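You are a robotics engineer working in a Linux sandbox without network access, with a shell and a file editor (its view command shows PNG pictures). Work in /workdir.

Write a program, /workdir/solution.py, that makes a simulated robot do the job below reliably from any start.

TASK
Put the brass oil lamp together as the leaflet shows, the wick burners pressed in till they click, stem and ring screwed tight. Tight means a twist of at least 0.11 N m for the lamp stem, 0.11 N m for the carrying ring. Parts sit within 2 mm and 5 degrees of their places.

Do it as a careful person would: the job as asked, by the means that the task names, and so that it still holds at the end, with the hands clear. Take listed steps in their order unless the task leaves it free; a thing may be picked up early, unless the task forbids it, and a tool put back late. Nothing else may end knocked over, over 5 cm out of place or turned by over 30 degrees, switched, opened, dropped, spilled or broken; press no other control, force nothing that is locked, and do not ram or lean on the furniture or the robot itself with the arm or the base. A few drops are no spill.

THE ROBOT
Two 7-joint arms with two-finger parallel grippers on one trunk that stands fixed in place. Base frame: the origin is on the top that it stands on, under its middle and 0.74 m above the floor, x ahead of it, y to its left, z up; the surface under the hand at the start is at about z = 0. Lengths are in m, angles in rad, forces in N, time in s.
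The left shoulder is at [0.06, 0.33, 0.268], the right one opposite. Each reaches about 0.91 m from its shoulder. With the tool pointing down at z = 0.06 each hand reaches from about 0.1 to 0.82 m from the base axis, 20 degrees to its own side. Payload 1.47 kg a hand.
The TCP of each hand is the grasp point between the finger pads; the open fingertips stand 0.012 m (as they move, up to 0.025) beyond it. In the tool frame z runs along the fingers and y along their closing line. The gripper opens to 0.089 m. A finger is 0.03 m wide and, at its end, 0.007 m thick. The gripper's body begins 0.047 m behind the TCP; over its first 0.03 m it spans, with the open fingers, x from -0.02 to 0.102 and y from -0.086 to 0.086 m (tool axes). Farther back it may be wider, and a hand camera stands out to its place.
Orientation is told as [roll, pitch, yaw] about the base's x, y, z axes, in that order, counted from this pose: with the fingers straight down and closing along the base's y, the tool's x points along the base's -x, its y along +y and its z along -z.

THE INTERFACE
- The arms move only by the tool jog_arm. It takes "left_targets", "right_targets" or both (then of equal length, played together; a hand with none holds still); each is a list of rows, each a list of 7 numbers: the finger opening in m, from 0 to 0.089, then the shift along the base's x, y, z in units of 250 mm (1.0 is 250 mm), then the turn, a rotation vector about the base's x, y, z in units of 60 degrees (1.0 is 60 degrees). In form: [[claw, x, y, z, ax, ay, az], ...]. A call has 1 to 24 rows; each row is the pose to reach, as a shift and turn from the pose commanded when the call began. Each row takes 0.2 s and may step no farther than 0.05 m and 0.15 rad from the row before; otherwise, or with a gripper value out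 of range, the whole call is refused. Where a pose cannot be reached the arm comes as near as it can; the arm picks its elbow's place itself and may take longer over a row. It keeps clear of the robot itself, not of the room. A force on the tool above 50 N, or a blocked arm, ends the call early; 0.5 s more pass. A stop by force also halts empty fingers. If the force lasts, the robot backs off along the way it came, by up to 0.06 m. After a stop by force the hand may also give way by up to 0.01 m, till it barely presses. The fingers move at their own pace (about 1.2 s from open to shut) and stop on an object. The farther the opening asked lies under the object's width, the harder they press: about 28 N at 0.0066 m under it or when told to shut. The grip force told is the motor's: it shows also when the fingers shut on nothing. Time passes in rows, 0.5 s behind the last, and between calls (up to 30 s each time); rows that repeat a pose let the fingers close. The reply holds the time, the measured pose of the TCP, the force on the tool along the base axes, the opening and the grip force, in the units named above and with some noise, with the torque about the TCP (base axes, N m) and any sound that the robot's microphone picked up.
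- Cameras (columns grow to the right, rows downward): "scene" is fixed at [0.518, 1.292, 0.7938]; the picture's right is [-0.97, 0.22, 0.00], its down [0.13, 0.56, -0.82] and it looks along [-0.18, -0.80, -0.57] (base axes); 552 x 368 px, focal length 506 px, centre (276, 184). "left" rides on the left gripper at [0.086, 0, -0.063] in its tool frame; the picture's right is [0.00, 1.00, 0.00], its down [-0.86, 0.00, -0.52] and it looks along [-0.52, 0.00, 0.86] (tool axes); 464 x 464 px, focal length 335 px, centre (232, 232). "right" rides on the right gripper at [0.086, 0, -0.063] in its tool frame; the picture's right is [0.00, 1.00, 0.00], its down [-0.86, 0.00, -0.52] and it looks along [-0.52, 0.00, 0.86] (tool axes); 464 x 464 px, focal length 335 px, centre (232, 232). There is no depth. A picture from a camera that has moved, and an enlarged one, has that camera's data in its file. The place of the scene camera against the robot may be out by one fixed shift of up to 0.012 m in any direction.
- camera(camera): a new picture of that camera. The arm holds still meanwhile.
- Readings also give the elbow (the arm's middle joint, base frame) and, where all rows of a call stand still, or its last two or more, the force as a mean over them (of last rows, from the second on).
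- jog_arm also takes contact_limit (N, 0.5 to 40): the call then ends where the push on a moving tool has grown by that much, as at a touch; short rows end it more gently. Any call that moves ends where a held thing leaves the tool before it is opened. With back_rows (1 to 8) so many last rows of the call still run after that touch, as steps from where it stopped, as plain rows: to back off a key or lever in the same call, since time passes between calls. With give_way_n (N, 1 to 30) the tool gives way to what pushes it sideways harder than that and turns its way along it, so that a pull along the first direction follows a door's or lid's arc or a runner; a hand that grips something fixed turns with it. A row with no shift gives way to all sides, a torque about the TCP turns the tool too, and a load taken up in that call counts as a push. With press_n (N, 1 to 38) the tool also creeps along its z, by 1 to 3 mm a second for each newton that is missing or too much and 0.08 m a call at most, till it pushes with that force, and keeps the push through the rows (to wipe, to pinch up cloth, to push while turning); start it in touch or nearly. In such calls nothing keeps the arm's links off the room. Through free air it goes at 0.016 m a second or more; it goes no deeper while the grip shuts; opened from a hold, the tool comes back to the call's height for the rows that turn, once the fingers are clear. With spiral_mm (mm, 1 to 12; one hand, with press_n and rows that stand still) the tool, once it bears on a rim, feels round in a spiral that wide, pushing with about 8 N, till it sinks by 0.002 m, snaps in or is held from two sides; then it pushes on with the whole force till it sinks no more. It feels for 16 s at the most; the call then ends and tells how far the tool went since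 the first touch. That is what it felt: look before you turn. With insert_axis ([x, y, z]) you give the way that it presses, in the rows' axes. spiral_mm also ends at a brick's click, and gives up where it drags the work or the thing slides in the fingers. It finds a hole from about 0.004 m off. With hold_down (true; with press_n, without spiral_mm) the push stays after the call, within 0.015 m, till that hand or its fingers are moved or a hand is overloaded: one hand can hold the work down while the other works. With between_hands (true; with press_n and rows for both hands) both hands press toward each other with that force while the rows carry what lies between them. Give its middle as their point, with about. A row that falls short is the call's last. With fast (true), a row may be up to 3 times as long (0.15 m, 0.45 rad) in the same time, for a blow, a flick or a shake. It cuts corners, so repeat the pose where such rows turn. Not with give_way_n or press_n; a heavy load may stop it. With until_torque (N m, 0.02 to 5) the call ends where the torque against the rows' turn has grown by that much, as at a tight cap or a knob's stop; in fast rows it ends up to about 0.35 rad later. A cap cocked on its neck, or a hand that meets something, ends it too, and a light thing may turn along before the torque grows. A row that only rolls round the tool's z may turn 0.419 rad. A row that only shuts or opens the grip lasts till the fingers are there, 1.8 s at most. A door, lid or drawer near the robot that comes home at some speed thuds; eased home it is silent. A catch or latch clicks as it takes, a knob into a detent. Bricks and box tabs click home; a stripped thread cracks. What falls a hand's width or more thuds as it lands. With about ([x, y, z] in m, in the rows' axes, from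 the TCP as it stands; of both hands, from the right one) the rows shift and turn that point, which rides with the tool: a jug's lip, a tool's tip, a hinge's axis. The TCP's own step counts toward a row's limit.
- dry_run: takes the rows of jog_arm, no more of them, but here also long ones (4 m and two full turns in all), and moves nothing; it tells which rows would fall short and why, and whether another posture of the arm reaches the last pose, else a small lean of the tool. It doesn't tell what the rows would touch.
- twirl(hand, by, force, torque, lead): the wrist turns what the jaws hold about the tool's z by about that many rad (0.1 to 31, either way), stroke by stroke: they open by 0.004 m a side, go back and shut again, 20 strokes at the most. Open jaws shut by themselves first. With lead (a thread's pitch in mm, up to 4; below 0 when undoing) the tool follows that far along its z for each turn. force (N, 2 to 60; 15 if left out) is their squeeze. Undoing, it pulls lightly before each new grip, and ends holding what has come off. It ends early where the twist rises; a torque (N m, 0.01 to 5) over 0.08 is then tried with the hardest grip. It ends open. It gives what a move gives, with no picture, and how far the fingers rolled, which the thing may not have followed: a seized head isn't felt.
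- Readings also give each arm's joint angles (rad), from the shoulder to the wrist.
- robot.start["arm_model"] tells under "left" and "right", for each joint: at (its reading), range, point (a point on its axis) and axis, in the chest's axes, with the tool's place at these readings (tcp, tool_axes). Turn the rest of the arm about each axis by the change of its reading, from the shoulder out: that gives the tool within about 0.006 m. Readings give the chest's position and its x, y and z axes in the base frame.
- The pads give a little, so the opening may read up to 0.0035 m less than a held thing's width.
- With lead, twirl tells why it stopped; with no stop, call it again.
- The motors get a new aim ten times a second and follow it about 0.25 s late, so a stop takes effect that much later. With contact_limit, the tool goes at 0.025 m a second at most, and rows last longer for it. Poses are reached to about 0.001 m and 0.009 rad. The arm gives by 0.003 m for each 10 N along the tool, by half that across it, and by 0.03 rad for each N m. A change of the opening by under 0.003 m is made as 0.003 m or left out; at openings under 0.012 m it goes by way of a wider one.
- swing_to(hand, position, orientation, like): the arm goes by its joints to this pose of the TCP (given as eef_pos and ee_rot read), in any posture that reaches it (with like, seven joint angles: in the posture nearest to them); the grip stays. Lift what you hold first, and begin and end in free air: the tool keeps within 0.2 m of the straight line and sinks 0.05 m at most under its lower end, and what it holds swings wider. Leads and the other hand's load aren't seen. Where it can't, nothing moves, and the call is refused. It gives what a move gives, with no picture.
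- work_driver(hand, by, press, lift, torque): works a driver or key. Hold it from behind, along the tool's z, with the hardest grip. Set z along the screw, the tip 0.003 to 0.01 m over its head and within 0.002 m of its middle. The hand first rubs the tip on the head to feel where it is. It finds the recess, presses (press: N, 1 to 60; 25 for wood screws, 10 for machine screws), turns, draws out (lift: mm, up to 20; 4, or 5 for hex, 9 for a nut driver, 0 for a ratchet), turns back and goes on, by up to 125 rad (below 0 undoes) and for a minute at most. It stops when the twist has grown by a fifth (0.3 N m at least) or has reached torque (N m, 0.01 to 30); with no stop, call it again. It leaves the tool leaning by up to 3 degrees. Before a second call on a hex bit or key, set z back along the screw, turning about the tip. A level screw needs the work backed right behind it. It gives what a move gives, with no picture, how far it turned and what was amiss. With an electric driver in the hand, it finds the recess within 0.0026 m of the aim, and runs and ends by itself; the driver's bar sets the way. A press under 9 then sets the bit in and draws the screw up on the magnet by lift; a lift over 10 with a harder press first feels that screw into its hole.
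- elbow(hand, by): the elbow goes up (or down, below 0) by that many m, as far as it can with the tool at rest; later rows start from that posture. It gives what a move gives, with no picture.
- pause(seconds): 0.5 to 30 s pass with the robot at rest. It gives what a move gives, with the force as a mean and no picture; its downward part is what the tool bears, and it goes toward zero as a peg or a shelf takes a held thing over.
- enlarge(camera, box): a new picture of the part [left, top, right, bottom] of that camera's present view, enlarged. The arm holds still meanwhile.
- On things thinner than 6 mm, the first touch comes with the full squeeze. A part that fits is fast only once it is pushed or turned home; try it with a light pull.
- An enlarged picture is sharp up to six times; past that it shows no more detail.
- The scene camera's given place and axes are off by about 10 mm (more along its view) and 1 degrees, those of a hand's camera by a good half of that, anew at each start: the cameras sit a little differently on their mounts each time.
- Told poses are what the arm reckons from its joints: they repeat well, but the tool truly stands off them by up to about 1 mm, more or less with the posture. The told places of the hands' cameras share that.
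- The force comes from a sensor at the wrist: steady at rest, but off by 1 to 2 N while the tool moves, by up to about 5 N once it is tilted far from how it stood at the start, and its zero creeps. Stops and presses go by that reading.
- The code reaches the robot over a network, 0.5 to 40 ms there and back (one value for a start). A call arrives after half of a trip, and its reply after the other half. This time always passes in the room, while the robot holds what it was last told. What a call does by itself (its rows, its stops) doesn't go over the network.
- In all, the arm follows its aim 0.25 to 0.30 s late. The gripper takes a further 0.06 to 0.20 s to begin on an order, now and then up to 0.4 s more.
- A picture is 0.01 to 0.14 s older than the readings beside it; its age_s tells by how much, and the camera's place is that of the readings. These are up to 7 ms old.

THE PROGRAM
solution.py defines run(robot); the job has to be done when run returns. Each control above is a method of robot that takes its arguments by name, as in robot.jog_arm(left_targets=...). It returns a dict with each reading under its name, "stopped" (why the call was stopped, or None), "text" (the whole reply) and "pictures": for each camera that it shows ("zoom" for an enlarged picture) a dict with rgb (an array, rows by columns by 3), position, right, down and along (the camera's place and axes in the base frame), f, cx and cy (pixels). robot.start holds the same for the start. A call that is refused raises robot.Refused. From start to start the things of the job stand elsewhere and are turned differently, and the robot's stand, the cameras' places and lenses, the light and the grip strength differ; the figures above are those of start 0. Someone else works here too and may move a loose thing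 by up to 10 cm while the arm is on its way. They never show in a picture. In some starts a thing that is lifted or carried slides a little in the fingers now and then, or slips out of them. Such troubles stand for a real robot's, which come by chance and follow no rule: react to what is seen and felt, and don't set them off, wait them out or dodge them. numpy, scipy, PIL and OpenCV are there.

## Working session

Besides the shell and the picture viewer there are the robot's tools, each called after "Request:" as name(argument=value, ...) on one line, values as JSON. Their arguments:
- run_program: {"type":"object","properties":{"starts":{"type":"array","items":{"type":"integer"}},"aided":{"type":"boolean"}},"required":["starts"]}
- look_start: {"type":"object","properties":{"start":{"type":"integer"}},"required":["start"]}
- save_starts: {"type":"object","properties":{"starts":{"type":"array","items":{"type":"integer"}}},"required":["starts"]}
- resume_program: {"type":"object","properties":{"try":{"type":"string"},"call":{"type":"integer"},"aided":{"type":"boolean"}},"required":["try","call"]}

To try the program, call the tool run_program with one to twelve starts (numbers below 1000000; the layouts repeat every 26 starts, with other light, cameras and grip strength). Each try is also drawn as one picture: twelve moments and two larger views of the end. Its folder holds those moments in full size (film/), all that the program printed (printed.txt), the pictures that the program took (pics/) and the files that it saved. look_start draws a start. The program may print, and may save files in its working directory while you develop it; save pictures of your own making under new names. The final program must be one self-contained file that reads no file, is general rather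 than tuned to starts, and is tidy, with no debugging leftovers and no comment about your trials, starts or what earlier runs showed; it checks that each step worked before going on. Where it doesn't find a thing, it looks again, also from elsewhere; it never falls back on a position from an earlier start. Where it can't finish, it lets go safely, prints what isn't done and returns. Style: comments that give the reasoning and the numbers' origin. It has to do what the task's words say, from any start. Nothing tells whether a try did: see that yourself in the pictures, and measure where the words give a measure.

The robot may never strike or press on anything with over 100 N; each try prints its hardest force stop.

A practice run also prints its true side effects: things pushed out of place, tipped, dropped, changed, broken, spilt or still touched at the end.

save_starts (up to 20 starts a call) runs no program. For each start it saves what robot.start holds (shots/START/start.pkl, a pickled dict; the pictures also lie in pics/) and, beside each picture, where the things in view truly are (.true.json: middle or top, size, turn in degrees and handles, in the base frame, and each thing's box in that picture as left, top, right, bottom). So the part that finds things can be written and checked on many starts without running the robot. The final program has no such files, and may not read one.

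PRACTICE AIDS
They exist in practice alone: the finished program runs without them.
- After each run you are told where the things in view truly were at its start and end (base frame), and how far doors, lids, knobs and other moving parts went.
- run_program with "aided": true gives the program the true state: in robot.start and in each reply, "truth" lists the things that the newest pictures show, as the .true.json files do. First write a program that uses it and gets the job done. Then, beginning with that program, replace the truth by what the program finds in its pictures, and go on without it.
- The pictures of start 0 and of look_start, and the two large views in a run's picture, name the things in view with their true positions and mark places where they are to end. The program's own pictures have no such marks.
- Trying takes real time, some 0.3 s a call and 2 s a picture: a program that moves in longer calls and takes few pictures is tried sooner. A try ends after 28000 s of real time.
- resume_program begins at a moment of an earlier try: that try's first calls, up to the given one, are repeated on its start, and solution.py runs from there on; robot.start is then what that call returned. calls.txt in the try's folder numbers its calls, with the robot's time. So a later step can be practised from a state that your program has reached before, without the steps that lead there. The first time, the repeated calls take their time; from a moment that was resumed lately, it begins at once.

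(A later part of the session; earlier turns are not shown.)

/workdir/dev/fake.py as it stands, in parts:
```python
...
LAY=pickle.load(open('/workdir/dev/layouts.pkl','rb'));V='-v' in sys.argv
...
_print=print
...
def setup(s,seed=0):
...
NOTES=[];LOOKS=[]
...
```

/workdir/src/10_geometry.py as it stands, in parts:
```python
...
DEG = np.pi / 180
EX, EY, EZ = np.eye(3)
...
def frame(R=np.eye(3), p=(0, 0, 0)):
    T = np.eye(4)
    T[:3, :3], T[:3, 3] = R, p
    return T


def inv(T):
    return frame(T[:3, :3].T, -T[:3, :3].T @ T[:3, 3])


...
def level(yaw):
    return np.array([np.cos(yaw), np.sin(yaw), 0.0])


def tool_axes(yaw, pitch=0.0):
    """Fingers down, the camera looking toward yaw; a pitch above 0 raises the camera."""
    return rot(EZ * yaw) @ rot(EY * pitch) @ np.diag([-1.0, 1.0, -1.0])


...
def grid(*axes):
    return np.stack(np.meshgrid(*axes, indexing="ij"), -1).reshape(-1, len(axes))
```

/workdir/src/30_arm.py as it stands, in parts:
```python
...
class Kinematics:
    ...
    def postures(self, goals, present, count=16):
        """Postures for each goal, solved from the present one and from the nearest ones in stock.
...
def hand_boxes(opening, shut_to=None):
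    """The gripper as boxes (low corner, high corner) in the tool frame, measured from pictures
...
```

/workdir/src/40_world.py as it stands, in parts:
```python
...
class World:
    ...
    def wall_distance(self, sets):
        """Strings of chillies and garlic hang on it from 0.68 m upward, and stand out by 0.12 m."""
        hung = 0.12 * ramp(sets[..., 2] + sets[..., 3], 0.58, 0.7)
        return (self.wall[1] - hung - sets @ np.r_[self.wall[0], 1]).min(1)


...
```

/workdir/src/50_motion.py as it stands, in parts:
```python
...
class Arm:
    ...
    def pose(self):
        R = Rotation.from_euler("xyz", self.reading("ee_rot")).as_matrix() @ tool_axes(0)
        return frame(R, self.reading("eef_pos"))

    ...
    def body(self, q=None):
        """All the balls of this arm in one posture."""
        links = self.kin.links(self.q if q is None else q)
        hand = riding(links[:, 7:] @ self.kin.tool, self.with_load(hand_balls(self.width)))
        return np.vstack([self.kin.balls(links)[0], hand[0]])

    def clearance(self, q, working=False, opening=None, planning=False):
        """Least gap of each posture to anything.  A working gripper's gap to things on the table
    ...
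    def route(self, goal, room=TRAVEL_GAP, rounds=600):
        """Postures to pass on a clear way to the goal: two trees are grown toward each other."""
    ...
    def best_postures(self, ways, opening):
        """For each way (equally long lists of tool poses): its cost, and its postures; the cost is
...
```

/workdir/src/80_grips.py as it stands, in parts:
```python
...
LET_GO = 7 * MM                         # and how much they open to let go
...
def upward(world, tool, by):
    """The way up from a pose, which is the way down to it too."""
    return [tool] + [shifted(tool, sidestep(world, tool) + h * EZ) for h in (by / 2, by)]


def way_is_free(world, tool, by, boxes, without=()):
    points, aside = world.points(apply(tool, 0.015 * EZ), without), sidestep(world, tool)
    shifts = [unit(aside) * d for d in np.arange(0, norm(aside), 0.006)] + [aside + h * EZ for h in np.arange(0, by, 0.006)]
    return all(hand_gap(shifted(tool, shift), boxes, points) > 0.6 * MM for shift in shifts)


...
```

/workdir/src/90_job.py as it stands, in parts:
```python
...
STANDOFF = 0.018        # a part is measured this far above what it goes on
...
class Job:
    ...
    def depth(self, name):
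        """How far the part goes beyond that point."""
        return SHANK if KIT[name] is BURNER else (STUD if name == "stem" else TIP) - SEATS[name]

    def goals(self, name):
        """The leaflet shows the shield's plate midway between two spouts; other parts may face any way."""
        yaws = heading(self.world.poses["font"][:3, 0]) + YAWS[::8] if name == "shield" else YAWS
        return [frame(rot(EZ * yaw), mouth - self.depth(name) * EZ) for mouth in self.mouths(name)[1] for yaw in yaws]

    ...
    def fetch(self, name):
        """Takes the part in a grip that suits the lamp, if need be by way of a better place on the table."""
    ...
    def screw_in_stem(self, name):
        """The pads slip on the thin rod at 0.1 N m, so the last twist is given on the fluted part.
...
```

```bash
cd /workdir && cat src/10_geometry.py src/20_parts.py; ls runs | tail -20; ls runs/033_start53
```

```text
"""Assembles the brass oil lamp in the leaflet's order.

stem (screwed) - bead - font - three burners (pressed) - lid - shield - ring (screwed)

Every part has a solid model.  Its pose is found by fitting the model's outline to
pictures of the hand cameras; grips and arm postures are then searched against a
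map of everything seen.  Poses are 4x4 matrices in the base frame, lengths are in m.
"""
import itertools
from collections import namedtuple
from contextlib import suppress
from functools import lru_cache

import cv2
import numpy as np
from scipy import ndimage
from scipy.spatial import cKDTree
from scipy.spatial.transform import Rotation

MM = 1e-3
DEG = np.pi / 180
EX, EY, EZ = np.eye(3)
HANDS = ("left", "right")


class Trouble(Exception):
    """A step did not work out; the caller looks again and retries."""


# ---------------------------------------------------------------- geometry

def norm(v):
    return np.linalg.norm(v, axis=-1)


def unit(v):
    return v / np.maximum(norm(v), 1e-12)[..., None]


def ramp(x, low, high):
    return np.clip((x - low) / (high - low), 0, 1)


def rot(vector):
    return Rotation.from_rotvec(vector).as_matrix()


def rotvec(R):
    return Rotation.from_matrix(R).as_rotvec()


def roll_pitch_yaw(R):
    """Also where the pitch is a right angle, and only the difference of the other two is fixed."""
    yaw = np.arctan2(R[1, 0], R[0, 0])
    rest = rot(-yaw * EZ) @ R
    return np.array([np.arctan2(-rest[1, 2], rest[1, 1]), np.arctan2(-rest[2, 0], rest[0, 0]), yaw])


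def frame(R=np.eye(3), p=(0, 0, 0)):
    T = np.eye(4)
    T[:3, :3], T[:3, 3] = R, p
    return T


def inv(T):
    return frame(T[:3, :3].T, -T[:3, :3].T @ T[:3, 3])


def apply(T, points):
    return np.asarray(points) @ T[:3, :3].T + T[:3, 3]


def shifted(T, by):
    return frame(T[:3, :3], T[:3, 3] + by)


def turned(T, vector, about):
    R = rot(vector)
    return frame(R, about - R @ about) @ T


def gap(A, B):
    """Distance and angle between two poses."""
    return norm(A[:3, 3] - B[:3, 3]), norm(rotvec(B[:3, :3] @ A[:3, :3].T))


def least_turn(a, b):
    """Rotation vector that takes the unit vector a to b."""
    axis = np.cross(a, b)
    if norm(axis) < 1e-9:
        axis = np.cross(a, EX if abs(a[0]) < 0.9 else EY)
    return unit(axis) * np.arccos(np.clip(a @ b, -1, 1))


def lean(T):
    """Angle between a pose's z axis and the vertical."""
    return np.arccos(np.clip(T[2, 2], -1, 1))


def heading(v):
    return np.arctan2(v[1], v[0])


def wrap(angle, period=2 * np.pi):
    return (angle + period / 2) % period - period / 2


def level(yaw):
    return np.array([np.cos(yaw), np.sin(yaw), 0.0])


def tool_axes(yaw, pitch=0.0):
    """Fingers down, the camera looking toward yaw; a pitch above 0 raises the camera."""
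    return rot(EZ * yaw) @ rot(EY * pitch) @ np.diag([-1.0, 1.0, -1.0])


def thinned(points, cell):
    """One point for each grid cell."""
    cells = np.floor(points / cell).astype(np.int64) @ [1 << 40, 1 << 20, 1]
    return points[np.unique(cells, return_index=True)[1]]


def inside(points, low, high):
    """The points that lie in a box."""
    for i in (1, 2, 0):
        points = points[(points[:, i] > low[i]) & (points[:, i] < high[i])]
    return points


def grid(*axes):
    return np.stack(np.meshgrid(*axes, indexing="ij"), -1).reshape(-1, len(axes))


# ---------------------------------------------------------------- the kit
# Sizes in mm, measured from enlarged side and top views.  Each part's origin is the
# middle of its lower end on the lamp, with z up the stem.

def lathe(colour, profile, at=(0, 0), sides=48):
    """A turned shape from (radius, height) pairs, as convex slices."""
    a = np.arange(sides) * 2 * np.pi / sides
    rings = [np.c_[at[0] + r * np.cos(a), at[1] + r * np.sin(a), np.full(sides, z)] for r, z in profile]
    return slices(colour, rings)


def pipe(colour, path, radius, normal):
    """A round bar along a path that lies in the plane with the given normal."""
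    path = np.array(path, float)
    a = np.arange(16)[:, None] * np.pi / 8
    across = unit(np.cross(np.gradient(path, axis=0), normal))
    return slices(colour, [p + radius * (np.cos(a) * normal + np.sin(a) * c) for p, c in zip(path, across)])


def slices(colour, rings):
    return [(colour, np.vstack(pair) * MM) for pair in zip(rings, rings[1:])]


def skin(piece, step=1.5 * MM):
    """Points all over a slice: its wall and its two ends."""
    a, b = np.split(piece, 2)
    shares = np.linspace(0, 1, int(max(norm(a[1] - a[0]), norm(b[1] - b[0])) / step) + 2)
    a, b = (np.vstack([r + s * (np.roll(r, 1, 0) - r) for s in shares]) for r in (a, b))
    return np.vstack([np.linspace(p, q, int(norm(p - q).max() / step) + 2).reshape(-1, 3)
                      for p, q in ((a, b), (a, a.mean(0)), (b, b.mean(0)))])


def placed(pieces, T):
    return [(colour, apply(T, points)) for colour, points in pieces]


class Hold:
    """Where the fingers may take a part: they close along the y of these axes and touch it on a
    line along their z.  A round hold may be taken from all sides.  Where the part turns between
    the closing fingers, they come as near as least."""

    def __init__(self, centre, length, width, closing=EY, line=EZ, is_round=True, least=None):
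        self.centre, self.length, self.width = np.array(centre) * MM, length * MM, width * MM
        self.least = (least or width) * MM
        self.axes = np.c_[np.cross(closing, line), closing, line]
        self.sides = np.arange(0, 360, 15 if is_round else 180)


def band(low, high, width):
    return Hold(EZ * (low + high) / 2, high - low, width)


def ends(height):
    return Hold(EZ * height / 2, 4, height, EZ, EY, False)


def level_hold(centre, width, up, angle, least=None):
    """On a part that lies with its axis level: the fingers close at that angle to the axis."""
    closing = rot(up * angle * DEG) @ EZ
    return Hold(centre, 6, width, closing, np.cross(up, closing), False, least)


def askew(height, width, end_width, up):
    """Slanted holds on a lying round part."""
    return [level_hold(EZ * height / 2, max(width + 3, height * np.cos(a * DEG) + end_width * np.sin(a * DEG)), up, side * a, width)
            for a in (22, 45, 68) for side in (-1, 1)]


class Shape:
    """holds: the best first.  pinches: rougher ones, good only for getting it out of a corner.
    rests: directions of the part that point up when it lies on a flat top, the usual one first.
    fold: it looks the same after 1/fold of a turn about z (0: after any turn)."""

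    def __init__(self, name, pieces, holds, rests, fold=0, pinches=()):
        self.name, self.pieces, self.holds, self.fold, self.pinches = name, pieces, holds, fold, pinches
        self.rests = unit(np.array(rests, float))
        self.corners = np.vstack([points for _, points in pieces])
        self.cloud = thinned(np.vstack([skin(points) for _, points in pieces]), 1.5 * MM)
        self.sparse = thinned(self.cloud, 4 * MM)
        self.height = self.corners[:, 2].max()
        self.middle = EZ * self.height / 2
        self.reach = norm(self.corners - self.middle).max()


CUP_RADIUS, CUP_TOP, SHANK = 55 * MM, 38 * MM, 11 * MM
CUPS = [CUP_RADIUS * level(a * DEG) + CUP_TOP * EZ for a in (270, 30, 150)]


def font_pieces():
    pieces = lathe("brass", [(9.3, 0), (9.3, 3.2), (19.4, 7), (26.2, 14), (29.1, 23), (28.2, 30.7), (23, 40), (23, 50)])
    for cup in CUPS:
        out = level(heading(cup))
        pieces += lathe("brass", [(5, 15), (8.6, 21), (8.6, 38)], cup[:2] / MM, 24)
        pieces += pipe("brass", [r * out + z * EZ for r, z in ((24, 19), (38, 17), (48, 18.7), (55, 19.8))],
                       5.6, np.cross(EZ, out))
    return pieces


def shield_pieces():
    half = np.array([(0, 2.3), (19.9, 10.3), (30.7, 25), (28.8, 38), (16, 44.9), (0, 47)])
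    x, z = np.vstack([half, half[-2:0:-1] * [-1, 1]]).T
    plate = [np.c_[x, np.full(len(x), y), z] for y in (28.7, 31.4)]
    strut = [np.array([(-3, y, 12.5), (3, y, 12.5), (3, y, 17.6), (-3, y, 17.6)]) for y in (8, 29)]
    return slices("copper", plate) + slices("brass", strut) + lathe("brass", [(9, 0), (9, 26)])


def ring_pieces():
    a = np.arange(25) * np.pi / 12
    return (lathe("brass", [(8, 0), (8, 12), (5, 16)])
            + pipe("brass", np.c_[18.1 * np.sin(a), 0 * a, 35.7 - 18.1 * np.cos(a)], 4, EY))


def ring_pinches():
    """Across the loop, and on its wire with a corner of the pads."""
    return ([level_hold(35.7 * EZ, 44, EY, a) for a in (-68, -45, 45, 68)]
            + [level_hold(35.7 * EZ + rot(EY * a * DEG) @ EZ * 16.6, 11, EY, a, 8) for a in range(-120, 121, 30)])


# The foot's lowest 7 mm are a dark pad, so its brass is modelled as undercut.
FOOT = Shape("lamp foot",
             lathe("brass", [(1, 0), (65, 6.8), (58, 12.5), (40, 16), (24, 24), (14, 33), (15.2, 40)])
             + lathe("steel", [(4, 40), (4, 51), (3, 52)]),
             [], [EZ])
STEM = Shape("lamp stem",
             lathe("brass", [(13.7, 0), (13.7, 2.5), (11.3, 5), (12.6, 8), (12.6, 30), (7.7, 39),
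                             (11, 43), (11, 46), (4, 46), (4, 190)])
             + lathe("steel", [(4, 190), (4, 194), (3, 194), (3, 205), (2.2, 206)]),
             [band(168, 194, 8), band(50, 76, 8)], [EZ, (1, 0, -0.05)])
BEAD = Shape("glazed bead",
             lathe("blue", [(9, 0), (9, 2.1), (8.2, 5.3), (13, 10), (13, 22), (8.2, 26.7), (9, 29.9), (9, 32)]),
             [band(10, 22, 26), ends(32)], [EZ, EX], pinches=askew(32, 26, 18, EX))
FONT = Shape("oil font", font_pieces(), [band(19, 31, 58), band(40, 50, 46)], [EZ, (0, -0.56, 0.83)], fold=3)
BURNER = Shape("wick burner",
               lathe("copper", [(2.9, 0), (4, 1), (4, 11), (7, 11), (7, 22), (3.7, 24)])
               + lathe("pale", [(2.8, 24), (3, 30), (1.6, 33)]),
               [band(11, 22, 14), ends(33)], [EX], pinches=askew(33, 14, 7, EX))
LID = Shape("font lid",
            lathe("brass", [(19, 0), (19, 6), (24.1, 6), (24.1, 7.5), (8, 17), (8, 30)]),
            [band(18, 30, 16), band(5, 8.5, 48)], [EZ, (0.82, 0, -0.57)])
SHIELD = Shape("light shield", shield_pieces(), [band(0, 26, 18), ends(26), Hold((0, 30, 36), 5, 3, EY, EX, False)],
               [-EY, (0, -0.09, 1)], fold=1, pinches=askew(26, 18, 18, EY))
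RING = Shape("carrying ring", ring_pieces(), [band(0, 12, 16), Hold((0, 0, 35.7), 4, 44, EX, EY), ends(57.8)],
             [(0, 1, -0.09)], fold=2, pinches=ring_pinches())

# Everything on the table, the most conspicuous first.
KIT = {"foot": FOOT, "stem": STEM, "font": FONT, "shield": SHIELD, "lid": LID, "ring": RING, "bead": BEAD,
       "burner 1": BURNER, "burner 2": BURNER, "burner 3": BURNER}

029_start16
030_start12
031_start12
032_start1
033_start52
033_start53
033_start55
033_start56
033_start59
033_start61
033_start64
033_start68
034_start4
034_start9
035_start52
036_start53
037_start64
038_start56
039_start12
040_start12
calls.txt
film.png
fits.pkl
log.txt
printed.txt
solution.py
state_219.pkl
state_298.pkl
state_346.pkl
state_365.pkl
state_377.pkl
state_381.pkl
state_421.pkl
state_430.pkl
state_434.pkl
state_471.pkl
state_479.pkl
state_483.pkl
state_519.pkl
state_67.pkl
state_92.pkl
swings.pkl
```

```bash
cd /workdir && export OMP_NUM_THREADS=1 OPENBLAS_NUM_THREADS=1; diff /tmp/src_bak2/80_grips.py src/80_grips.py; cat > dev/e9.py <<'E'
import sys
exec(open('/workdir/dev/fake.py').read().split("if __name__")[0])
job=setup(25)
try:
    job.screw_in_stem('stem')
except Trouble: traceback.print_exc()
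_print(NOTES, job.world.poses['foot'][:3,3], job.world.poses.get('stem'))
E
python3 -W ignore dev/e9.py -v
```

```text
11c11
< Plan = namedtuple("Plan", "cost arm grip width goal postures")
---
> Plan = namedtuple("Plan", "cost arm grip hold goal postures")
45,46c45,47
<     balls = riding(frame(R, centre), guard_balls(opening))
<     gaps = ball_gaps(balls - (PAD_X[..., None] * np.r_[R[:, 0], 0] + PAD_Z[:, None] * np.r_[R[:, 2], 0])[:, :, None], near)
---
>     tcp = centre - PAD_X[..., None] * R[:, 0] - PAD_Z[:, None] * R[:, 2]
>     gaps = ball_gaps(riding(frame(R), guard_balls(opening)) + np.insert(tcp, 3, 0, -1)[:, :, None], near)
>     gaps = np.minimum(gaps, norm(tcp[..., :2] - near[0, :2]) - 0.1 * (tcp[..., 2] > 0.036))       # see sidestep
78,85c79,95
< def upward(tool, by):
<     """The way straight up from a pose, which is the way down to it too."""
<     return [shifted(tool, h * EZ) for h in np.linspace(0, by, 3)]
< 
< 
< def way_is_free(world, tool, by, boxes, without):
<     points = world.points(apply(tool, 0.015 * EZ), without)
<     return all(hand_gap(shifted(tool, h * EZ), boxes, points) > 0.6 * MM for h in np.arange(0, by, 0.006))
---
> def sidestep(world, tool):
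>     """The robot lets the TCP within 0.112 m of an arm's column only close over the table.  To take
>     a part there, the hand comes down farther out, by this shift, and slides in along its pads."""
>     out = min((tool[:3, 3] - base for base in world.bases), key=norm) * (1, 1, 0)
>     along = unit(np.cross(tool[:3, 1], EZ))
>     return along * (along @ unit(out)) * max(0, 0.119 - norm(out)) * (tool[2, 3] < 0.045)
> 
> 
> def upward(world, tool, by):
>     """The way up from a pose, which is the way down to it too."""
>     return [tool] + [shifted(tool, sidestep(world, tool) + h * EZ) for h in (by / 2, by)]
> 
> 
> def way_is_free(world, tool, by, boxes, without=()):
>     points, aside = world.points(apply(tool, 0.015 * EZ), without), sidestep(world, tool)
>     shifts = [unit(aside) * d for d in np.arange(0, norm(aside), 0.006)] + [aside + h * EZ for h in np.arange(0, by, 0.006)]
>     return all(hand_gap(shifted(tool, shift), boxes, points) > 0.6 * MM for shift in shifts)
91c101
<     def __init__(self, arms, world, name):
---
>     def __init__(self, arms, world, name, rough=False):
92a103
>         self.holds = self.shape.pinches if rough else self.shape.holds
103c114
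<             boxes = careful_boxes(hold.width + play, hold.width)
---
>             boxes = careful_boxes(hold.width + play, hold.least)
114c125
<         """(cost, part's pose in the tool frame, width, goal) for every grip with which the gripper has
---
>         """(cost, part's pose in the tool frame, hold, goal) for every grip with which the gripper has
117c128
<         for hold in self.shape.holds:
---
>         for hold in self.holds:
130c141
<                         choices.append((total[i, k], grip, hold.width, goal))
---
>                         choices.append((total[i, k], grip, hold, goal))
136c147
<         new = {key: upward(T, by) for key, T in zip(keys, tools) if key not in self.reaches}
---
>         new = {key: upward(self.world, T, by) for key, T in zip(keys, tools) if key not in self.reaches}
157,158c168,171
<                 if all(way_is_free(self.world, T @ inv(plan.grip), by, hand_boxes(plan.width + play, plan.width), [self.name])
<                        for T, by, play in ((pose, HOVER, PLAY), (plan.goal, rise, LET_GO))):
---
>                 take, put, width, least = pose @ inv(plan.grip), plan.goal @ inv(plan.grip), plan.hold.width, plan.hold.least
>                 if (way_is_free(self.world, take, HOVER, hand_boxes(width + PLAY))
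>                         and way_is_free(self.world, take, HOVER, hand_boxes(width, least), [self.name])
>                         and way_is_free(self.world, put, rise, hand_boxes(width + LET_GO, least), [self.name])):
167c180
<     paths = [[motion @ T for motion in stroke[::-1]] + upward(T, by) for T in tools]
---
>     paths = [[motion @ T for motion in stroke[::-1]] + upward(world, T, by) for T in tools]
    stem c1.7 l w8 p-45>-45 r0
['stem c1.7 l w8 p-45>-45 r0'] [0.47 0.19 0.  ] NoneTraceback (most recent call last):
  File "/workdir/dev/e9.py", line 5, in <module>
    job.screw_in_stem('stem')
    ~~~~~~~~~~~~~~~~~^^^^^^^^
  File "/tmp/S.py", line 2424, in screw_in_stem
    self.run_down(name, 0.168, 0.3).withdraw()
    ~~~~~~~~~~~~~^^^^^^^^^^^^^^^^^^
  File "/tmp/S.py", line 2387, in run_down
    self.let_go(self.enter(name, 4.5 * MM, 10 * MM)[0])
                ~~~~~~~~~~^^^^^^^^^^^^^^^^^^^^^^^^^
  File "/tmp/S.py", line 2282, in enter
    arm, meeting = self.line_up(name)
                   ~~~~~~~~~~~~^^^^^^
  File "/tmp/S.py", line 2219, in line_up
    goal = self.carry(arm, self.goals(name), depth + 2 * STANDOFF)
  File "/tmp/S.py", line 2193, in carry
    _, i, postures = best_way([arm], self.world, [goal @ inv(grip) for goal in goals], rise, width + LET_GO, (), width)
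                     ~~~~~~~~^^^^^^^^^^^^^^^^^^^^^^^^^^^^^^^^^^^^^^^^^^^^^^^^^^^^^^^^^^^^^^^^^^^^^^^^^^^^^^^^^^^^^^^^^^
  File "/tmp/S.py", line 1790, in best_way
    raise NoWay("no hand gets there")
NoWay: no hand gets there
```

```bash
cd /workdir && export OMP_NUM_THREADS=1 OPENBLAS_NUM_THREADS=1; cat > dev/e9.py <<'E'
import sys
exec(open('/workdir/dev/fake.py').read().split("if __name__")[0])
job=setup(25)
arm=job.fetch('stem')
name='stem'
_,grip,width=arm.load
tools=[g@inv(grip) for g in job.goals(name)]
by=job.depth(name)+2*STANDOFF
paths=[upward(job.world,T,by) for T in tools]
costs,post=arm.best_postures(paths,width+LET_GO)
_print(costs, grip, width)
_print([way_is_free(job.world,T,by,hand_boxes(width+LET_GO,width)) for T in tools])
q,owner=arm.kin.postures(np.array(paths)[:,0],arm.q)
_print(len(q), arm.clearance(q,True,0.015,planning=True).max())
_print(job.world.wall, arm.other.can_make_way, arm.other.parkings and len(arm.other.parkings))
E
python3 -W ignore dev/e9.py -v; sed -n 1,212p src/30_arm.py
```

```text
    stem c1.7 l w8 p-45>-45 r0
[inf inf inf inf inf inf inf inf inf inf inf inf inf inf inf inf inf inf inf inf inf inf inf inf] [[ 0.5   0.5  -0.71  0.05]
 [ 0.71 -0.71  0.    0.  ]
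 [-0.5  -0.5  -0.71  0.06]
 [ 0.    0.    0.    1.  ]] 0.008
[True, True, True, True, True, True, True, True, True, True, True, True, True, True, True, True, True, True, True, True, True, True, True, True]
364 0.04021245587447613
(array([ 0.71, -0.71, -0.  ]), np.float64(0.5180053993816818)) False []
# ---------------------------------------------------------------- arm model

def chain(link, a, b, radius, count):
    return [(link, *point, radius) for point in np.linspace(a, b, count)]


# Balls that cover the links as they show in the scene pictures: (joints that move the
# ball, x, y, z from the shoulder with all readings at zero, radius).
ARM_BALLS = np.array(
    chain(0, (0, 0, -0.11), (0, 0, -0.065), 0.051, 2)
    + chain(1, (0, 0, 0), (0, -0.06, 0), 0.062, 2)
    + chain(2, (0, -0.06, 0.06), (0, -0.05, 0.11), 0.058, 2)
    + chain(2, (0, 0, 0.12), (0, 0, 0.19), 0.056, 2)
    + chain(3, (0.025, 0, 0.245), (0.052, 0, 0.293), 0.058, 2)
    + chain(4, (0.052, 0.065, 0.293), (-0.025, 0.06, 0.38), 0.054, 3)
    + chain(4, (-0.025, 0.01, 0.41), (-0.025, 0, 0.47), 0.052, 2)
    + chain(5, (-0.025, 0.025, 0.51), (-0.025, 0.05, 0.635), 0.048, 4)
    + chain(6, (-0.025, 0, 0.635), (-0.1, 0, 0.66), 0.052, 3)
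    + chain(6, (-0.101, 0, 0.71), (-0.101, 0, 0.71), 0.046, 1))


class Kinematics:
    """One arm's joints as screws, taken from the start's arm model."""

    def __init__(self, model, chest):
        points = np.array(model["point"] + [model["tcp"]]) + chest
        axes = unit(np.array(model["axis"] + model["tool_axes"]))
        for i, reading in enumerate(model["at"]):
            R = rot(-axes[i] * reading)
            points[i + 1:] = (points[i + 1:] - points[i]) @ R.T + points[i]
            axes[i + 1:] = axes[i + 1:] @ R.T
        self.points, self.axes = points, axes
        self.shoulder = points[0]
        self.tool = frame(rot(rotvec(axes[7:].T)), points[7])
        self.low, self.high = np.array(model["range"]).T
        self.cross = [np.cross(np.eye(3), a) for a in axes[:7]]
        self.sense = axes[0, 2]
        # A stock of easy postures with the hand low over the table, to start searches from.
        q = np.random.default_rng(0).uniform(self.low, self.high, (50000, 7)) * (0, 1, 1, 1, 1, 1, 0)
        q = np.vstack([q * (1, 1, share, 1, 1, 1, 1) for share in (1, 0.5, -0.4)])
        q = np.vstack([self.usable(batch) for batch in np.array_split(q, 30)])
        headings, rest = self.bearing(self.tool_pose(q))
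        q[:, 0] = -self.sense * headings
        self.stock, self.stock_index = q, cKDTree(rest)

    def usable(self, q):
        links = self.links(q)
        T, elbow = links[:, 7] @ self.tool, self.elbow(links)[:, 2]
        q = q[(T[:, 2, 2] < 0.3) & (T[:, 2, 3] > -0.06) & (T[:, 2, 3] < elbow + 0.03) & (elbow > 0.2)]
        return q[self.strain(q) < 1.1]

    def links(self, q):
        """For n postures, the motion of each link from its zero pose: n x 8 x 4 x 4."""
        q = np.atleast_2d(q)
        out = np.tile(np.eye(4), (len(q), 8, 1, 1))
        step = out[:, 0].copy()
        for i, K in enumerate(self.cross):
            angle = q[:, i, None, None]
            R = np.eye(3) + np.sin(angle) * K + (1 - np.cos(angle)) * (K @ K)
            step[:, :3, :3], step[:, :3, 3] = R, self.points[i] - R @ self.points[i]
            out[:, i + 1] = out[:, i] @ step
        return out

    def tool_pose(self, q):
        return self.links(q)[:, 7] @ self.tool

    def balls(self, links):
        at_zero = ARM_BALLS[:, 1:] * [1, np.sign(self.shoulder[1]), 1, 1] + np.r_[self.shoulder, 0]
        return riding(links[:, ARM_BALLS[:, 0].astype(int)], at_zero)

    def elbow(self, links):
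        return links[:, 3, :3] @ np.r_[self.points[3], 1]

    def jacobian(self, links):
        """Tool speed for each joint's speed; turns are weighed with a 0.3 m lever."""
        R, p = links[:, :7, :3, :3], links[:, :7, :3, 3]
        axes = np.einsum("njab,jb->nja", R, self.axes[:7])
        points = np.einsum("njab,jb->nja", R, self.points[:7]) + p
        tcp = (links[:, 7] @ self.tool)[:, None, :3, 3]
        return np.concatenate([np.cross(axes, tcp - points), 0.3 * axes], 2).transpose(0, 2, 1)

    def solve(self, goals, seeds, rounds):
        """Damped least squares from each seed to its goal: the postures, and which arrived."""
        q = np.atleast_2d(seeds).astype(float)
        goals = np.broadcast_to(goals, (len(q), 4, 4))
        busy = np.arange(len(q))
        for _ in range(rounds):
            links = self.links(q[busy])
            T, goal = links[:, 7] @ self.tool, goals[busy]
            error = np.c_[goal[:, :3, 3] - T[:, :3, 3],
                          0.3 * rotvec(goal[:, :3, :3] @ T[:, :3, :3].transpose(0, 2, 1))]
            far = norm(error) > 1e-4
            busy, error = busy[far], error[far]
            if not len(busy):
                break
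            J = self.jacobian(links[far])
            damping = (1e-5 + 0.02 * norm(error) ** 2)[:, None, None] * np.eye(6)
            step = (J.transpose(0, 2, 1) @ np.linalg.solve(J @ J.transpose(0, 2, 1) + damping, error[..., None]))[..., 0]
            q[busy] += step / np.maximum(1, np.abs(step).max(1) / 0.7)[:, None]
        arrived = np.ones(len(q), bool)
        arrived[busy] = False
        return q, arrived

    def bearing(self, tools):
        """Splits tool poses into the wrist's heading from the shoulder, and what neither the first
        nor the last joint changes."""
        wrist = tools[:, :3, 3] - 0.25 * tools[:, :3, 2] - self.shoulder
        out, z = unit(wrist * (1, 1, 0)), 0.25 * tools[:, :3, 2]
        return heading(wrist.T), np.c_[norm(wrist[:, :2]), wrist[:, 2], (z * out).sum(1), np.cross(out, z)[:, 2], z[:, 2]]

    def postures(self, goals, present, count=16):
        """Postures for each goal, solved from the present one and from the nearest ones in stock.
        Gives the postures and the goal that each belongs to."""
        goals = np.array(goals)
        headings, rest = self.bearing(goals)
        seeds = self.stock[self.stock_index.query(rest, count)[1]]
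        seeds[..., 0] += self.sense * headings[:, None]
        seeds[:, -1] = present
        owner = np.repeat(np.arange(len(goals)), count)
        seeds, goals = seeds.reshape(-1, 7), goals[owner]
        offset = self.tool_pose(seeds)[:, :3, :3].transpose(0, 2, 1) @ goals[:, :3, :3]
        seeds[:, 6] += self.sense * np.arctan2(offset[:, 1, 0] - offset[:, 0, 1], offset[:, 0, 0] + offset[:, 1, 1])
        q, arrived = self.solve(goals, seeds, 12)
        centre = (self.low + self.high) / 2
        q = wrap(q - centre) + centre
        keep = arrived & (self.slack(q) > 0.05)
        return q[keep], owner[keep]

    def slack(self, q):
        return np.minimum(q - self.low, self.high - q).min(-1)

    def oddness(self, q):
        """A mild cost for leaving the usual way to stand, with the elbow up and the wrist bent down."""
        return 1.5 * np.maximum(0, 0.45 - self.elbow(self.links(q))[:, 2]) + 0.3 * ramp(np.abs(q[:, [2, 4]]), 1.4, 2.4).sum(1)

    def strain(self, q):
        """0 for an easy posture; 1 at 0.1 rad from a joint's end, or close to a singularity."""
        least = np.linalg.svd(self.jacobian(self.links(q)), compute_uv=False)[:, -1]
        return np.hypot(np.maximum(0, 0.4 - self.slack(q)) / 0.3, np.maximum(0, 0.09 - least) / 0.05)


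def fingertip(opening):
    """How far the fingertips stand beyond the TCP: they swing on 55 mm links, from 12 mm
    when open to 25 mm at most."""
    return np.sqrt(0.055 ** 2 - (opening / 2 - 0.009) ** 2) - 0.030


def hand_boxes(opening, shut_to=None):
    """The gripper as boxes (low corner, high corner) in the tool frame, measured from pictures
    taken by the other hand.  With shut_to they cover the fingers' way to that opening."""
    inner, half = (opening if shut_to is None else shut_to) / 2, opening / 2
    tip, short = max(fingertip(opening), fingertip(2 * inner)), fingertip(opening)
    finger = [[(-0.015, inner, short - 0.041), (0.015, half + 0.007, tip)],
              [(-0.009, inner + 0.007, short - 0.041), (0.009, half + 0.015, tip - 0.009)],
              [(-0.014, inner + 0.003, short - 0.055), (0.014, half + 0.024, tip - 0.040)],
              [(-0.014, 0.008 + 0.4 * inner, -0.078), (0.014, min(half + 0.053, 0.087), tip - 0.053)]]
    other = [[(a[0], -b[1], a[2]), (b[0], -a[1], b[2])] for a, b in finger]
    body = [[(-0.024, -0.053, -0.080), (0.024, 0.053, -0.047)],
            [(-0.039, -0.053, -0.160), (0.039, 0.053, -0.080)],
            [(-0.057, -0.030, -0.121), (-0.030, 0.030, -0.081)],   # the box opposite the camera
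            [(0.075, -0.014, -0.100), (0.112, 0.014, -0.064)],     # the camera
            [(0.035, -0.006, -0.135), (0.080, 0.006, -0.090)]]     # its bracket
    return np.array(finger + other + body)


def box_corners(box):
    return np.array(list(itertools.product(*box.T)))


def box_distance(boxes, points):
    """Least distance of the points from the boxes; below 0 inside."""
    if not len(points):
        return 1.0
    out = np.maximum(boxes[:, None, 0] - points, points - boxes[:, None, 1])
    return (norm(np.maximum(out, 0)) + np.minimum(out.max(-1), 0)).min()


def box_entry(box, eye, rays):
    """How far along each ray from the eye the box begins, in ray lengths; infinite for a miss."""
    ends = (box - eye)[:, None] / np.where(np.abs(rays) < 1e-9, 1e-9, rays)
    enter, leave = ends.min(0).max(1), ends.max(0).min(1)
    return np.where((enter < leave) & (enter > 0), enter, np.inf)


def hand_balls(opening):
    """A coarser cover of the gripper, for travel: (x, y, z, radius) in the tool frame."""
    half = opening / 2
    fingers = [(0, s * y, z, r) for s in (-1, 1) for y, z, r in
               ((half + 0.004, 0.008, 0.021), (half + 0.01, -0.02, 0.02), (half + 0.027, -0.05, 0.024))]
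    body = [(0, y, z, r) for y in (-0.022, 0.022) for z, r in ((-0.075, 0.038), (-0.125, 0.044))]
    return np.array(fingers + body + [(-0.035, 0, -0.1, 0.036), (0.094, 0, -0.082, 0.024), (0.06, 0, -0.11, 0.02)])


def guard_balls(opening):
    """The wider cover that the robot keeps off its own body, to about 8 mm, as probed with dry_run."""
    fingers = [(0, s * y, z, r) for s in (-1, 1) for y, z, r in ((opening / 2 + 0.02, -0.003, 0.042), (0.07, -0.033, 0.04))]
    return np.array(fingers + [(-0.005, 0, -0.096, 0.069), (0.086, 0, -0.096, 0.048)])


def riding(T, balls):
    """The balls moved by each of n sets of poses (n x 1 or n x one for each ball): n x balls x 4."""
    centres = (T[..., :3, :3] * balls[:, None, :3]).sum(-1) + T[..., :3, 3]
    return np.concatenate([centres, np.broadcast_to(balls[:, 3:], centres[..., :1].shape)], -1)


def ball_gaps(sets, others):
    """Least gap between each of n sets of balls and other balls (the same for all, or n sets)."""
    a, b = sets[..., :3], others[..., :3]
    squares = (a ** 2).sum(-1)[..., None] + (b ** 2).sum(-1)[..., None, :] - 2 * a @ b.swapaxes(-1, -2)
    return (np.sqrt(np.maximum(squares, 0)) - sets[..., 3:] - others[..., None, :, 3]).min((-1, -2))
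```

```bash
cd /workdir && export OMP_NUM_THREADS=1 OPENBLAS_NUM_THREADS=1; cat > dev/e9.py <<'E'
import sys
exec(open('/workdir/dev/fake.py').read().split("if __name__")[0])
for lay in range(26):
    job=setup(lay)
    out=[]
    for a in job.arms:
        b=a.body()[None]
        out.append(f"{len(a.parkings)} c{a.clearance(a.q)[0]*1e3:.0f} w{job.world.wall_distance(b)[0]*1e3:.0f}")
    _print(lay,out,job.world.wall[0][:2],round(job.world.wall[1],3),LAY[lay]['wall'][0][:2],round(LAY[lay]['wall'][1],3),LAY[lay]['q'] is None)
E
python3 -W ignore dev/e9.py; cat src/85_scout.py
```

```text
0 ['6 c67 w562', '0 c99 w181'] [ 0.71 -0.71] 0.519 [ 0.71 -0.7 ] 0.487 False
1 ['6 c74 w294', '6 c34 w247'] [ 1. -0.] 0.618 [1.   0.01] 0.578 False
2 ['5 c192 w192', '5 c183 w209'] [1. 0.] 0.719 [1. 0.] 0.728 True
3 ['2 c55 w602', '1 c74 w180'] [ 0.71 -0.71] 0.518 [ 0.71 -0.7 ] 0.477 False
4 ['4 c57 w600', '0 c101 w181'] [ 0.71 -0.71] 0.518 [ 0.71 -0.7 ] 0.499 False
5 ['5 c74 w165', '5 c190 w213'] [ 1. -0.] 0.668 [1. 0.] 0.596 True
6 ['5 c176 w480', '0 c62 w62'] [ 0.71 -0.71] 0.518 [ 0.71 -0.7 ] 0.528 True
7 ['5 c108 w108', '5 c42 w396'] [1. 0.] 0.719 [1. 0.] 0.668 False
8 ['5 c122 w248', '6 c116 w227'] [1. 0.] 0.718 [1. 0.] 0.704 False
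9 ['2 c42 w395', '5 c42 w343'] [1. 0.] 0.718 [1.   0.01] 0.709 False
10 ['5 c47 w503', '6 c117 w226'] [1. 0.] 0.718 [1. 0.] 0.704 False
11 ['5 c185 w498', '0 c42 w42'] [ 0.71 -0.71] 0.518 [ 0.71 -0.7 ] 0.507 True
12 ['5 c161 w539', '3 c57 w93'] [ 0.71 -0.71] 0.519 [ 0.71 -0.7 ] 0.51 False
13 ['2 c57 w356', '6 c29 w418'] [1. 0.] 0.718 [1.   0.01] 0.719 False
14 ['5 c173 w523', '1 c50 w50'] [ 0.71 -0.71] 0.518 [ 0.71 -0.7 ] 0.536 True
15 ['6 c142 w195', '5 c138 w258'] [1. 0.] 0.719 [1. 0.] 0.691 True
16 ['5 c180 w183', '5 c181 w241'] [ 1. -0.] 0.718 [1. 0.] 0.688 True
17 ['3 c58 w602', '0 c46 w182'] [ 0.71 -0.71] 0.519 [ 0.71 -0.7 ] 0.48 False
18 ['1 c57 w601', '0 c27 w181'] [ 0.71 -0.71] 0.518 [ 0.71 -0.7 ] 0.506 False
19 ['5 c57 w602', '0 c117 w181'] [ 0.71 -0.71] 0.519 [ 0.71 -0.7 ] 0.522 False
20 ['6 c73 w505', '6 c108 w387'] [1. 0.] 0.719 [1. 0.] 0.704 False
21 ['2 c56 w306', '5 c50 w334'] [ 1. -0.] 0.669 [1.   0.01] 0.634 False
22 ['2 c56 w600', '0 c27 w180'] [ 0.71 -0.71] 0.518 [ 0.71 -0.7 ] 0.521 False
23 ['6 c124 w502', '5 c118 w214'] [1. 0.] 0.718 [1.   0.01] 0.714 False
24 ['6 c53 w292', '0 c53 w178'] [ 0.71 -0.71] 0.519 [ 0.71 -0.7 ] 0.507 False
25 ['5 c122 w407', '0 c117 w158'] [ 0.71 -0.71] 0.518 [ 0.71 -0.7 ] 0.527 False

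# ---------------------------------------------------------------- knowing where things are

YAWS = np.arange(0, 360, 15) * DEG


def look_round(arm):
    """Five pictures all round, by turning the wrist alone."""
    q, pictures = arm.q, []
    for q[6] in np.linspace(2.5, -2.5, 5) * (1 if q[6] > 0 else -1):
        with suppress(NoWay):
            arm.swing(q)
        pictures.append(snap(arm))
    return pictures


def spun(T, yaws):
    return [T @ frame(rot(EZ * yaw)) for yaw in yaws]


class Scout:
    """Keeps the world's poses true, by sending the hands' cameras to look."""

    def __init__(self, world, arms):
        self.world, self.arms = world, arms
        self.built = ["foot"]          # what the lamp consists of so far
        self.last_seen = {}            # where to begin the search for a part that is missing

    @property
    def free_arms(self):
        return [arm for arm in self.arms if not arm.load]

    def survey(self):
        """Pictures from well above the tallest thing, then a first map and the cameras' true mounts."""
        world = self.world
        for arm in self.arms:
            arm.jog((0.42 - arm.pose[2, 3]) * EZ, step=0.03)
        pictures = [p for arm in self.arms for p in look_round(arm)]
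        with suppress(Trouble):
            find_leaflet(pictures, world)
        for arm in sorted(self.arms, key=lambda a: a.pose[1, 3] * a.kin.shoulder[1]):
            station = (0.27, 0.48 * arm.kin.shoulder[1], 0.33)      # between the bases, where the arms hid the table
            costs, q = arm.best_postures([[frame(tool_axes(yaw), station)] for yaw in (0, 3)], OPEN)
            with suppress(NoWay):
                arm.go(q[costs.argmin(), 0] if np.isfinite(costs).any() else arm.q)
        pictures += [p for arm in self.arms for p in look_round(arm)]
        for arm in self.arms:
            balance_colours(pictures, arm)
        find_leaflet(pictures, world)
        for picture in pictures:
            hide_leaflet(picture, world)
        find_table_top(pictures, world)
        calibrate_on_foot(pictures, world)
        find_boards(pictures, world)
        doubtful = []
        for name in list(KIT)[1:]:
            guesses = [T for score, T in likely_poses(name, pictures, world)[:3] if score > 0]
            fit = best_fit(KIT[name], guesses, pictures, world.pieces()) if guesses else None
            if fit and fit.quality > 0.4:
                world.poses[name] = fit.pose
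            if not fit or fit.quality < CREDIBLE:
                doubtful.append(name)
        for arm in self.arms:
            arm.choose_parkings()
        self.calibrate(pictures)
        for name in doubtful:
            with suppress(Trouble):        # it is sought again when its turn comes
                self.locate(name)

    def calibrate(self, pictures):
        """Close views of the foot's rim from four sides fix each mount to about half a millimetre."""
        foot, close = self.world.poses["foot"], []
        for arm in self.arms:
            own = []
            for slants in ((8,), (35,), (45, 55), (25,)):
                with suppress(NoWay):
                    own.append(look([arm], [apply(foot, FOOT.sparse)], slants, own[-2:]))
            close += own
        fit = refine([Fit(FOOT.pieces, foot, ON_TABLE)], pictures + close, calibrate=True)
        self.world.poses["foot"] = fit.pose
        if np.mean([fit.support.get(p, 0) > 2 * FEW for p in close]) < 0.8 and pictures:
            self.locate_lamp()
            self.calibrate([])

    def examine(self, name, guess):
        """Close pictures from two or three sides; tells whether the part is there."""
        shape, pictures = KIT[name], []
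        colours = {colour for colour, _ in shape.pieces} - {"pale", "steel"}
        for slants in ((35, 50) if shape is STEM else (8, 22), (40, 52), (25, 45)):
            points = apply(guess, shape.sparse)
            pictures.append(look(self.free_arms, [points], slants, pictures, margin=0.016))
            if sum(pictures[-1].shows(colour, points).mean() for colour in colours) < 0.05:
                return False
            if len(pictures) > 1:
                fit = recognise(name, guess, pictures, self.world)
                if fit.quality > CREDIBLE and sum(n > FEW for n in fit.support.values()) > 1:
                    self.world.poses[name] = fit.pose
                    return True
                guess = fit.pose if fit.quality > 0.4 else guess
        return False

    def locate(self, name):
        """Measures a loose part where it was; if it is gone, searches the table from there outward."""
        world, shape = self.world, KIT[name]
        if name in world.poses:
            self.last_seen[name] = apply(world.poses[name], shape.middle)
            if self.examine(name, world.poses[name]):
                return
            del world.poses[name]
        hints = [self.last_seen[name]] if name in self.last_seen else world.bases       # the arms hide most
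        unseen = PLAN[::5, ::5][world.top[::5, ::5] > 0] + 0.015 * EZ
        unseen = unseen[np.argsort(np.min([norm(unseen - hint) for hint in hints], 0))]
        pictures, tried = [], []
        while len(unseen) and len(pictures) < 50:
            away = norm(unseen - unseen[0])
            patch, unseen = unseen[away < 0.17], unseen[away > 0.05]
            with suppress(NoWay):
                first = look(self.free_arms, [patch], (10, 25, 40), margin=0.04)
                pictures += [first, look(self.free_arms, [patch], (10, 25, 40), [first], margin=0.04)]
                unseen = unseen[sum(p.sees(unseen) for p in pictures) < 2]
                for score, T in likely_poses(name, pictures[-6:], world)[:9]:
                    spot = apply(T, shape.middle)
                    if score > 0.03 and all(norm(spot - s) > 0.03 for s in tried):
                        tried.append(spot)
                        if self.examine(name, T):
                            return
        raise Trouble(f"the {shape.name} was not found")

    def shift_lamp(self, by):
        for name in self.built:
            self.world.poses[name] = shifted(self.world.poses[name], by * (1, 1, 0))

    def locate_lamp(self):
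        before = self.world.poses["foot"]
        try:
            self.locate("foot")
            by = self.world.poses["foot"][:3, 3] - before[:3, 3]
        finally:
            self.world.poses["foot"] = before
        self.shift_lamp(by)

    def measure(self, arm, name, guesses, stiffness, target, point):
        """Fits a part and the piece of the lamp that it goes on (at point) to the same pictures: one by the
        working arm as it stands and more by the other.  The arms' errors then cancel between the two,
        and both poses come out as the working arm reckons them.  Gives the part's pose."""
        world, shape, base = self.world, KIT[name], self.world.poses[target]
        seat = apply(base, KIT[target].sparse)
        subjects = [apply(guesses[0], shape.sparse), seat[norm(seat - point) < (0.05 if target == "stem" else 0.085)]]
        if target == "stem":
            subjects[1] = subjects[1][subjects[1][:, 2] > max(apply(world.poses[n], KIT[n].corners)[:, 2].max()
                                                              for n in self.built if n != "stem") - 0.025]
        rest = world.pieces([name, target])
        pictures = [snap(arm, np.vstack(subjects), 0.008) if arm else look(self.arms, subjects, (45, 60, 75))]
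        telling = pictures
        for slants in ((55, 70), (45, 60, 75), (35, 55, 80)):
            pictures.append(look([arm.other] if arm else self.arms, subjects, slants, telling))
            lamp = first_good(KIT[target], spun(base, [0, *YAWS[1:8]] if target == "font" else [0]), pictures,
                              freedom((20, 20, 1.5), (1, 1, 20) if target == "font" else 0.05),
                              rest + placed(shape.pieces, guesses[0]))
            part = first_good(shape, guesses, pictures, stiffness, rest + placed(lamp.pieces, lamp.pose))
            lamp.others, lamp.pivot = rest + placed(shape.pieces, part.pose), apply(inv(lamp.pose), point)
            part.pivot = np.zeros(3)
            refine([part, lamp], pictures, (4, 3, 2, 2, 1.4, 1, 0.7, 0.5), anchor=arm and pictures[0])
            if min(part.quality, lamp.quality) > 0.6 and part.spread < 0.13 * MM * len(pictures):
                by = apply(lamp.pose, lamp.pivot * EZ) - apply(base, lamp.pivot * EZ)
                self.shift_lamp(by)
                if target == "font":
                    world.poses[target] = shifted(lamp.pose, -by * EZ)
                return shifted(part.pose, -by * EZ)
            telling = pictures if pictures[0] in lamp.support else pictures[1:]
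        if lamp.quality < 0.6:
            raise LampLost("the lamp is not where it was")
        raise Misplaced(f"the {shape.name} is not as expected")


class LampLost(Trouble):
    """The pictures do not show the lamp at its place."""


class Misplaced(Trouble):
    """They show the lamp, but not the part as it should be."""


def first_good(shape, guesses, pictures, stiffness, others):
    """The fit from the first guess that leads to a plain match, else the best."""
    fits = []
    for T in guesses:
        fits.append(refine([Fit(shape.pieces, T, stiffness, others)], pictures))
        if fits[-1].quality > SURE:
            break
    return max(fits, key=lambda fit: fit.quality)
```

```bash
cd /workdir && export OMP_NUM_THREADS=1 OPENBLAS_NUM_THREADS=1; cat > dev/e9.py <<'E'
import sys
exec(open('/workdir/dev/fake.py').read().split("if __name__")[0])
for lay in (0,6,25):
    job=setup(lay);self=job.arms[1]
    side = np.sign(self.kin.shoulder[1])
    choices = grid(np.radians([125, 90, 55, 10, -30]), np.radians([0, 90, 180, 270]))
    q, owner = self.kin.postures([frame(tool_axes(side * out + yaw), self.kin.shoulder + 0.26 * level(side * out) + 0.14 * EZ) for out, yaw in choices], self.q)
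    room, strain = self.clearance(q), self.kin.strain(q)
    costs = strain + np.maximum(0, 0.05 - room) / 0.01 + np.abs(choices[owner, 0] - 1.4) + 0.1 * np.abs(q[:, 6])
    _print(lay,'q',self.q,self.pose[:3,3], 'left',job.arms[0].pose[:3,3])
    for o in np.unique(choices[:,0]):
        m=np.flatnonzero(choices[owner,0]==o)
        wd=np.array([job.world.wall_distance(self.body(x)[None])[0] for x in q[m]])
        i=m[np.argmax(np.where(strain[m]<1,room[m],-1))]
        _print('  out',round(o/DEG),len(m),'room',round(room[i],3),'wall',round(job.world.wall_distance(self.body(q[i])[None])[0],3),'maxwall',wd.max().round(3),q[i])
        if room[i]>0.025:
            for rounds in (200,600):
                try: _print('     route',rounds,len(self.route(q[i],rounds=rounds)))
                except NoWay: _print('     no route',rounds)
E
python3 -W ignore dev/e9.py; grep -n "BOARDS_TO_WALL" -B3 -A6 src/70_finding.py | head -80
```

```text
0 q [ 1.13  0.71 -0.11  1.12  0.08  1.35  0.39] [0.37 0.24 0.2 ] left [-0.09  0.54  0.41]
  out -30 52 room 0.022 wall 0.022 maxwall 0.023 [-0.38 -0.83  0.46  2.08  0.35  1.82 -0.49]
  out 10 52 room -0.123 wall -0.123 maxwall -0.123 [-1.08 -0.84  0.46  2.08  0.35  1.82 -2.06]
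  out 55 52 room -0.166 wall -0.166 maxwall -0.166 [-0.1  -0.82 -0.45  2.09 -0.33  1.81 -1.11]
  out 90 48 room -0.094 wall -0.094 maxwall -0.094 [ 0.02 -1.17 -0.58  2.02 -0.63  2.12 -2.17]
  out 125 48 room 0.045 wall 0.045 maxwall 0.045 [-0.59 -1.17 -0.58  2.02 -0.63  2.12 -2.17]
     no route 200
     no route 600
6 q [ 0.82  0.14  0.08  1.61 -0.01  1.4  -2.24] [0.38 0.08 0.32] left [0.41 0.46 0.29]
  out -30 51 room 0.022 wall 0.022 maxwall 0.022 [-0.38 -0.83  0.46  2.08  0.35  1.82 -0.49]
  out 10 52 room -0.123 wall -0.123 maxwall -0.123 [-1.08 -0.83  0.46  2.08  0.35  1.82 -2.06]
  out 55 52 room -0.166 wall -0.166 maxwall -0.166 [-0.1  -0.82 -0.45  2.09 -0.33  1.81 -1.11]
  out 90 47 room -0.094 wall -0.094 maxwall -0.094 [ 0.02 -1.17 -0.58  2.02 -0.63  2.12 -2.17]
  out 125 48 room 0.045 wall 0.045 maxwall 0.045 [-0.59 -1.17 -0.58  2.02 -0.63  2.12 -2.17]
     route 200 3
     no route 600
25 q [ 0.95  0.83 -0.15  0.92  0.13  1.42  0.62] [0.49 0.19 0.2 ] left [0.32 0.38 0.41]
  out -30 52 room 0.022 wall 0.022 maxwall 0.022 [-0.38 -0.84  0.46  2.08  0.35  1.82  2.65]
  out 10 52 room -0.124 wall -0.124 maxwall -0.124 [-1.08 -0.84  0.46  2.08  0.35  1.82  2.65]
  out 55 52 room -0.167 wall -0.167 maxwall -0.167 [-0.1  -0.82 -0.45  2.09 -0.33  1.81  2.03]
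  out 90 48 room -0.095 wall -0.095 maxwall -0.095 [ 0.02 -1.17 -0.58  2.02 -0.63  2.12  2.55]
  out 125 47 room 0.044 wall 0.044 maxwall 0.044 [-0.59 -1.17 -0.58  2.02 -0.63  2.12  0.98]
     no route 200
     route 600 5
12-# the board's middle, with x toward the wall.
13-BOARDS = [((0.142, 0.190, 0.016), -0.242, [(0.019, 0.040), (0.027, -0.066)]),
14-          ((0.123, 0.160, 0.010), 0.242, [(0.024, -0.040), (-0.036, 0.047), (-0.036, -0.039), (0.024, 0.047)])]
15:BOARDS_TO_WALL = 0.43       # measured as 0.455 m, less a margin for their heading
16-PEG = skin(lathe("board", [(3.8, 0), (3.8, 14)], sides=8)[0][1], 3 * MM)
17-
18-
19-def balance_colours(pictures, arm):
20-    """Sets the camera's gains so that the table before the robot has its usual colour."""
21-    own = [p for p in pictures if p.arm is arm]
--
107-        world.boards.append((size, T))
108-        posts = [thinned(PEG, 2 * MM) + (x, y, size[2]) for x, y in pegs]
109-        world.furniture = np.vstack([world.furniture, apply(T, np.vstack([top] + posts))])
110:        world.wall = (middle[:3, 0], apply(middle, BOARDS_TO_WALL * EX) @ middle[:3, 0])
111-
112-
113-def support_height(world, point):
114-    return max([size[2] for size, T in world.boards
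115-                if (np.abs(apply(inv(T), point)[:2]) < np.array(size[:2]) / 2).all()] + [0.0])
116-
```

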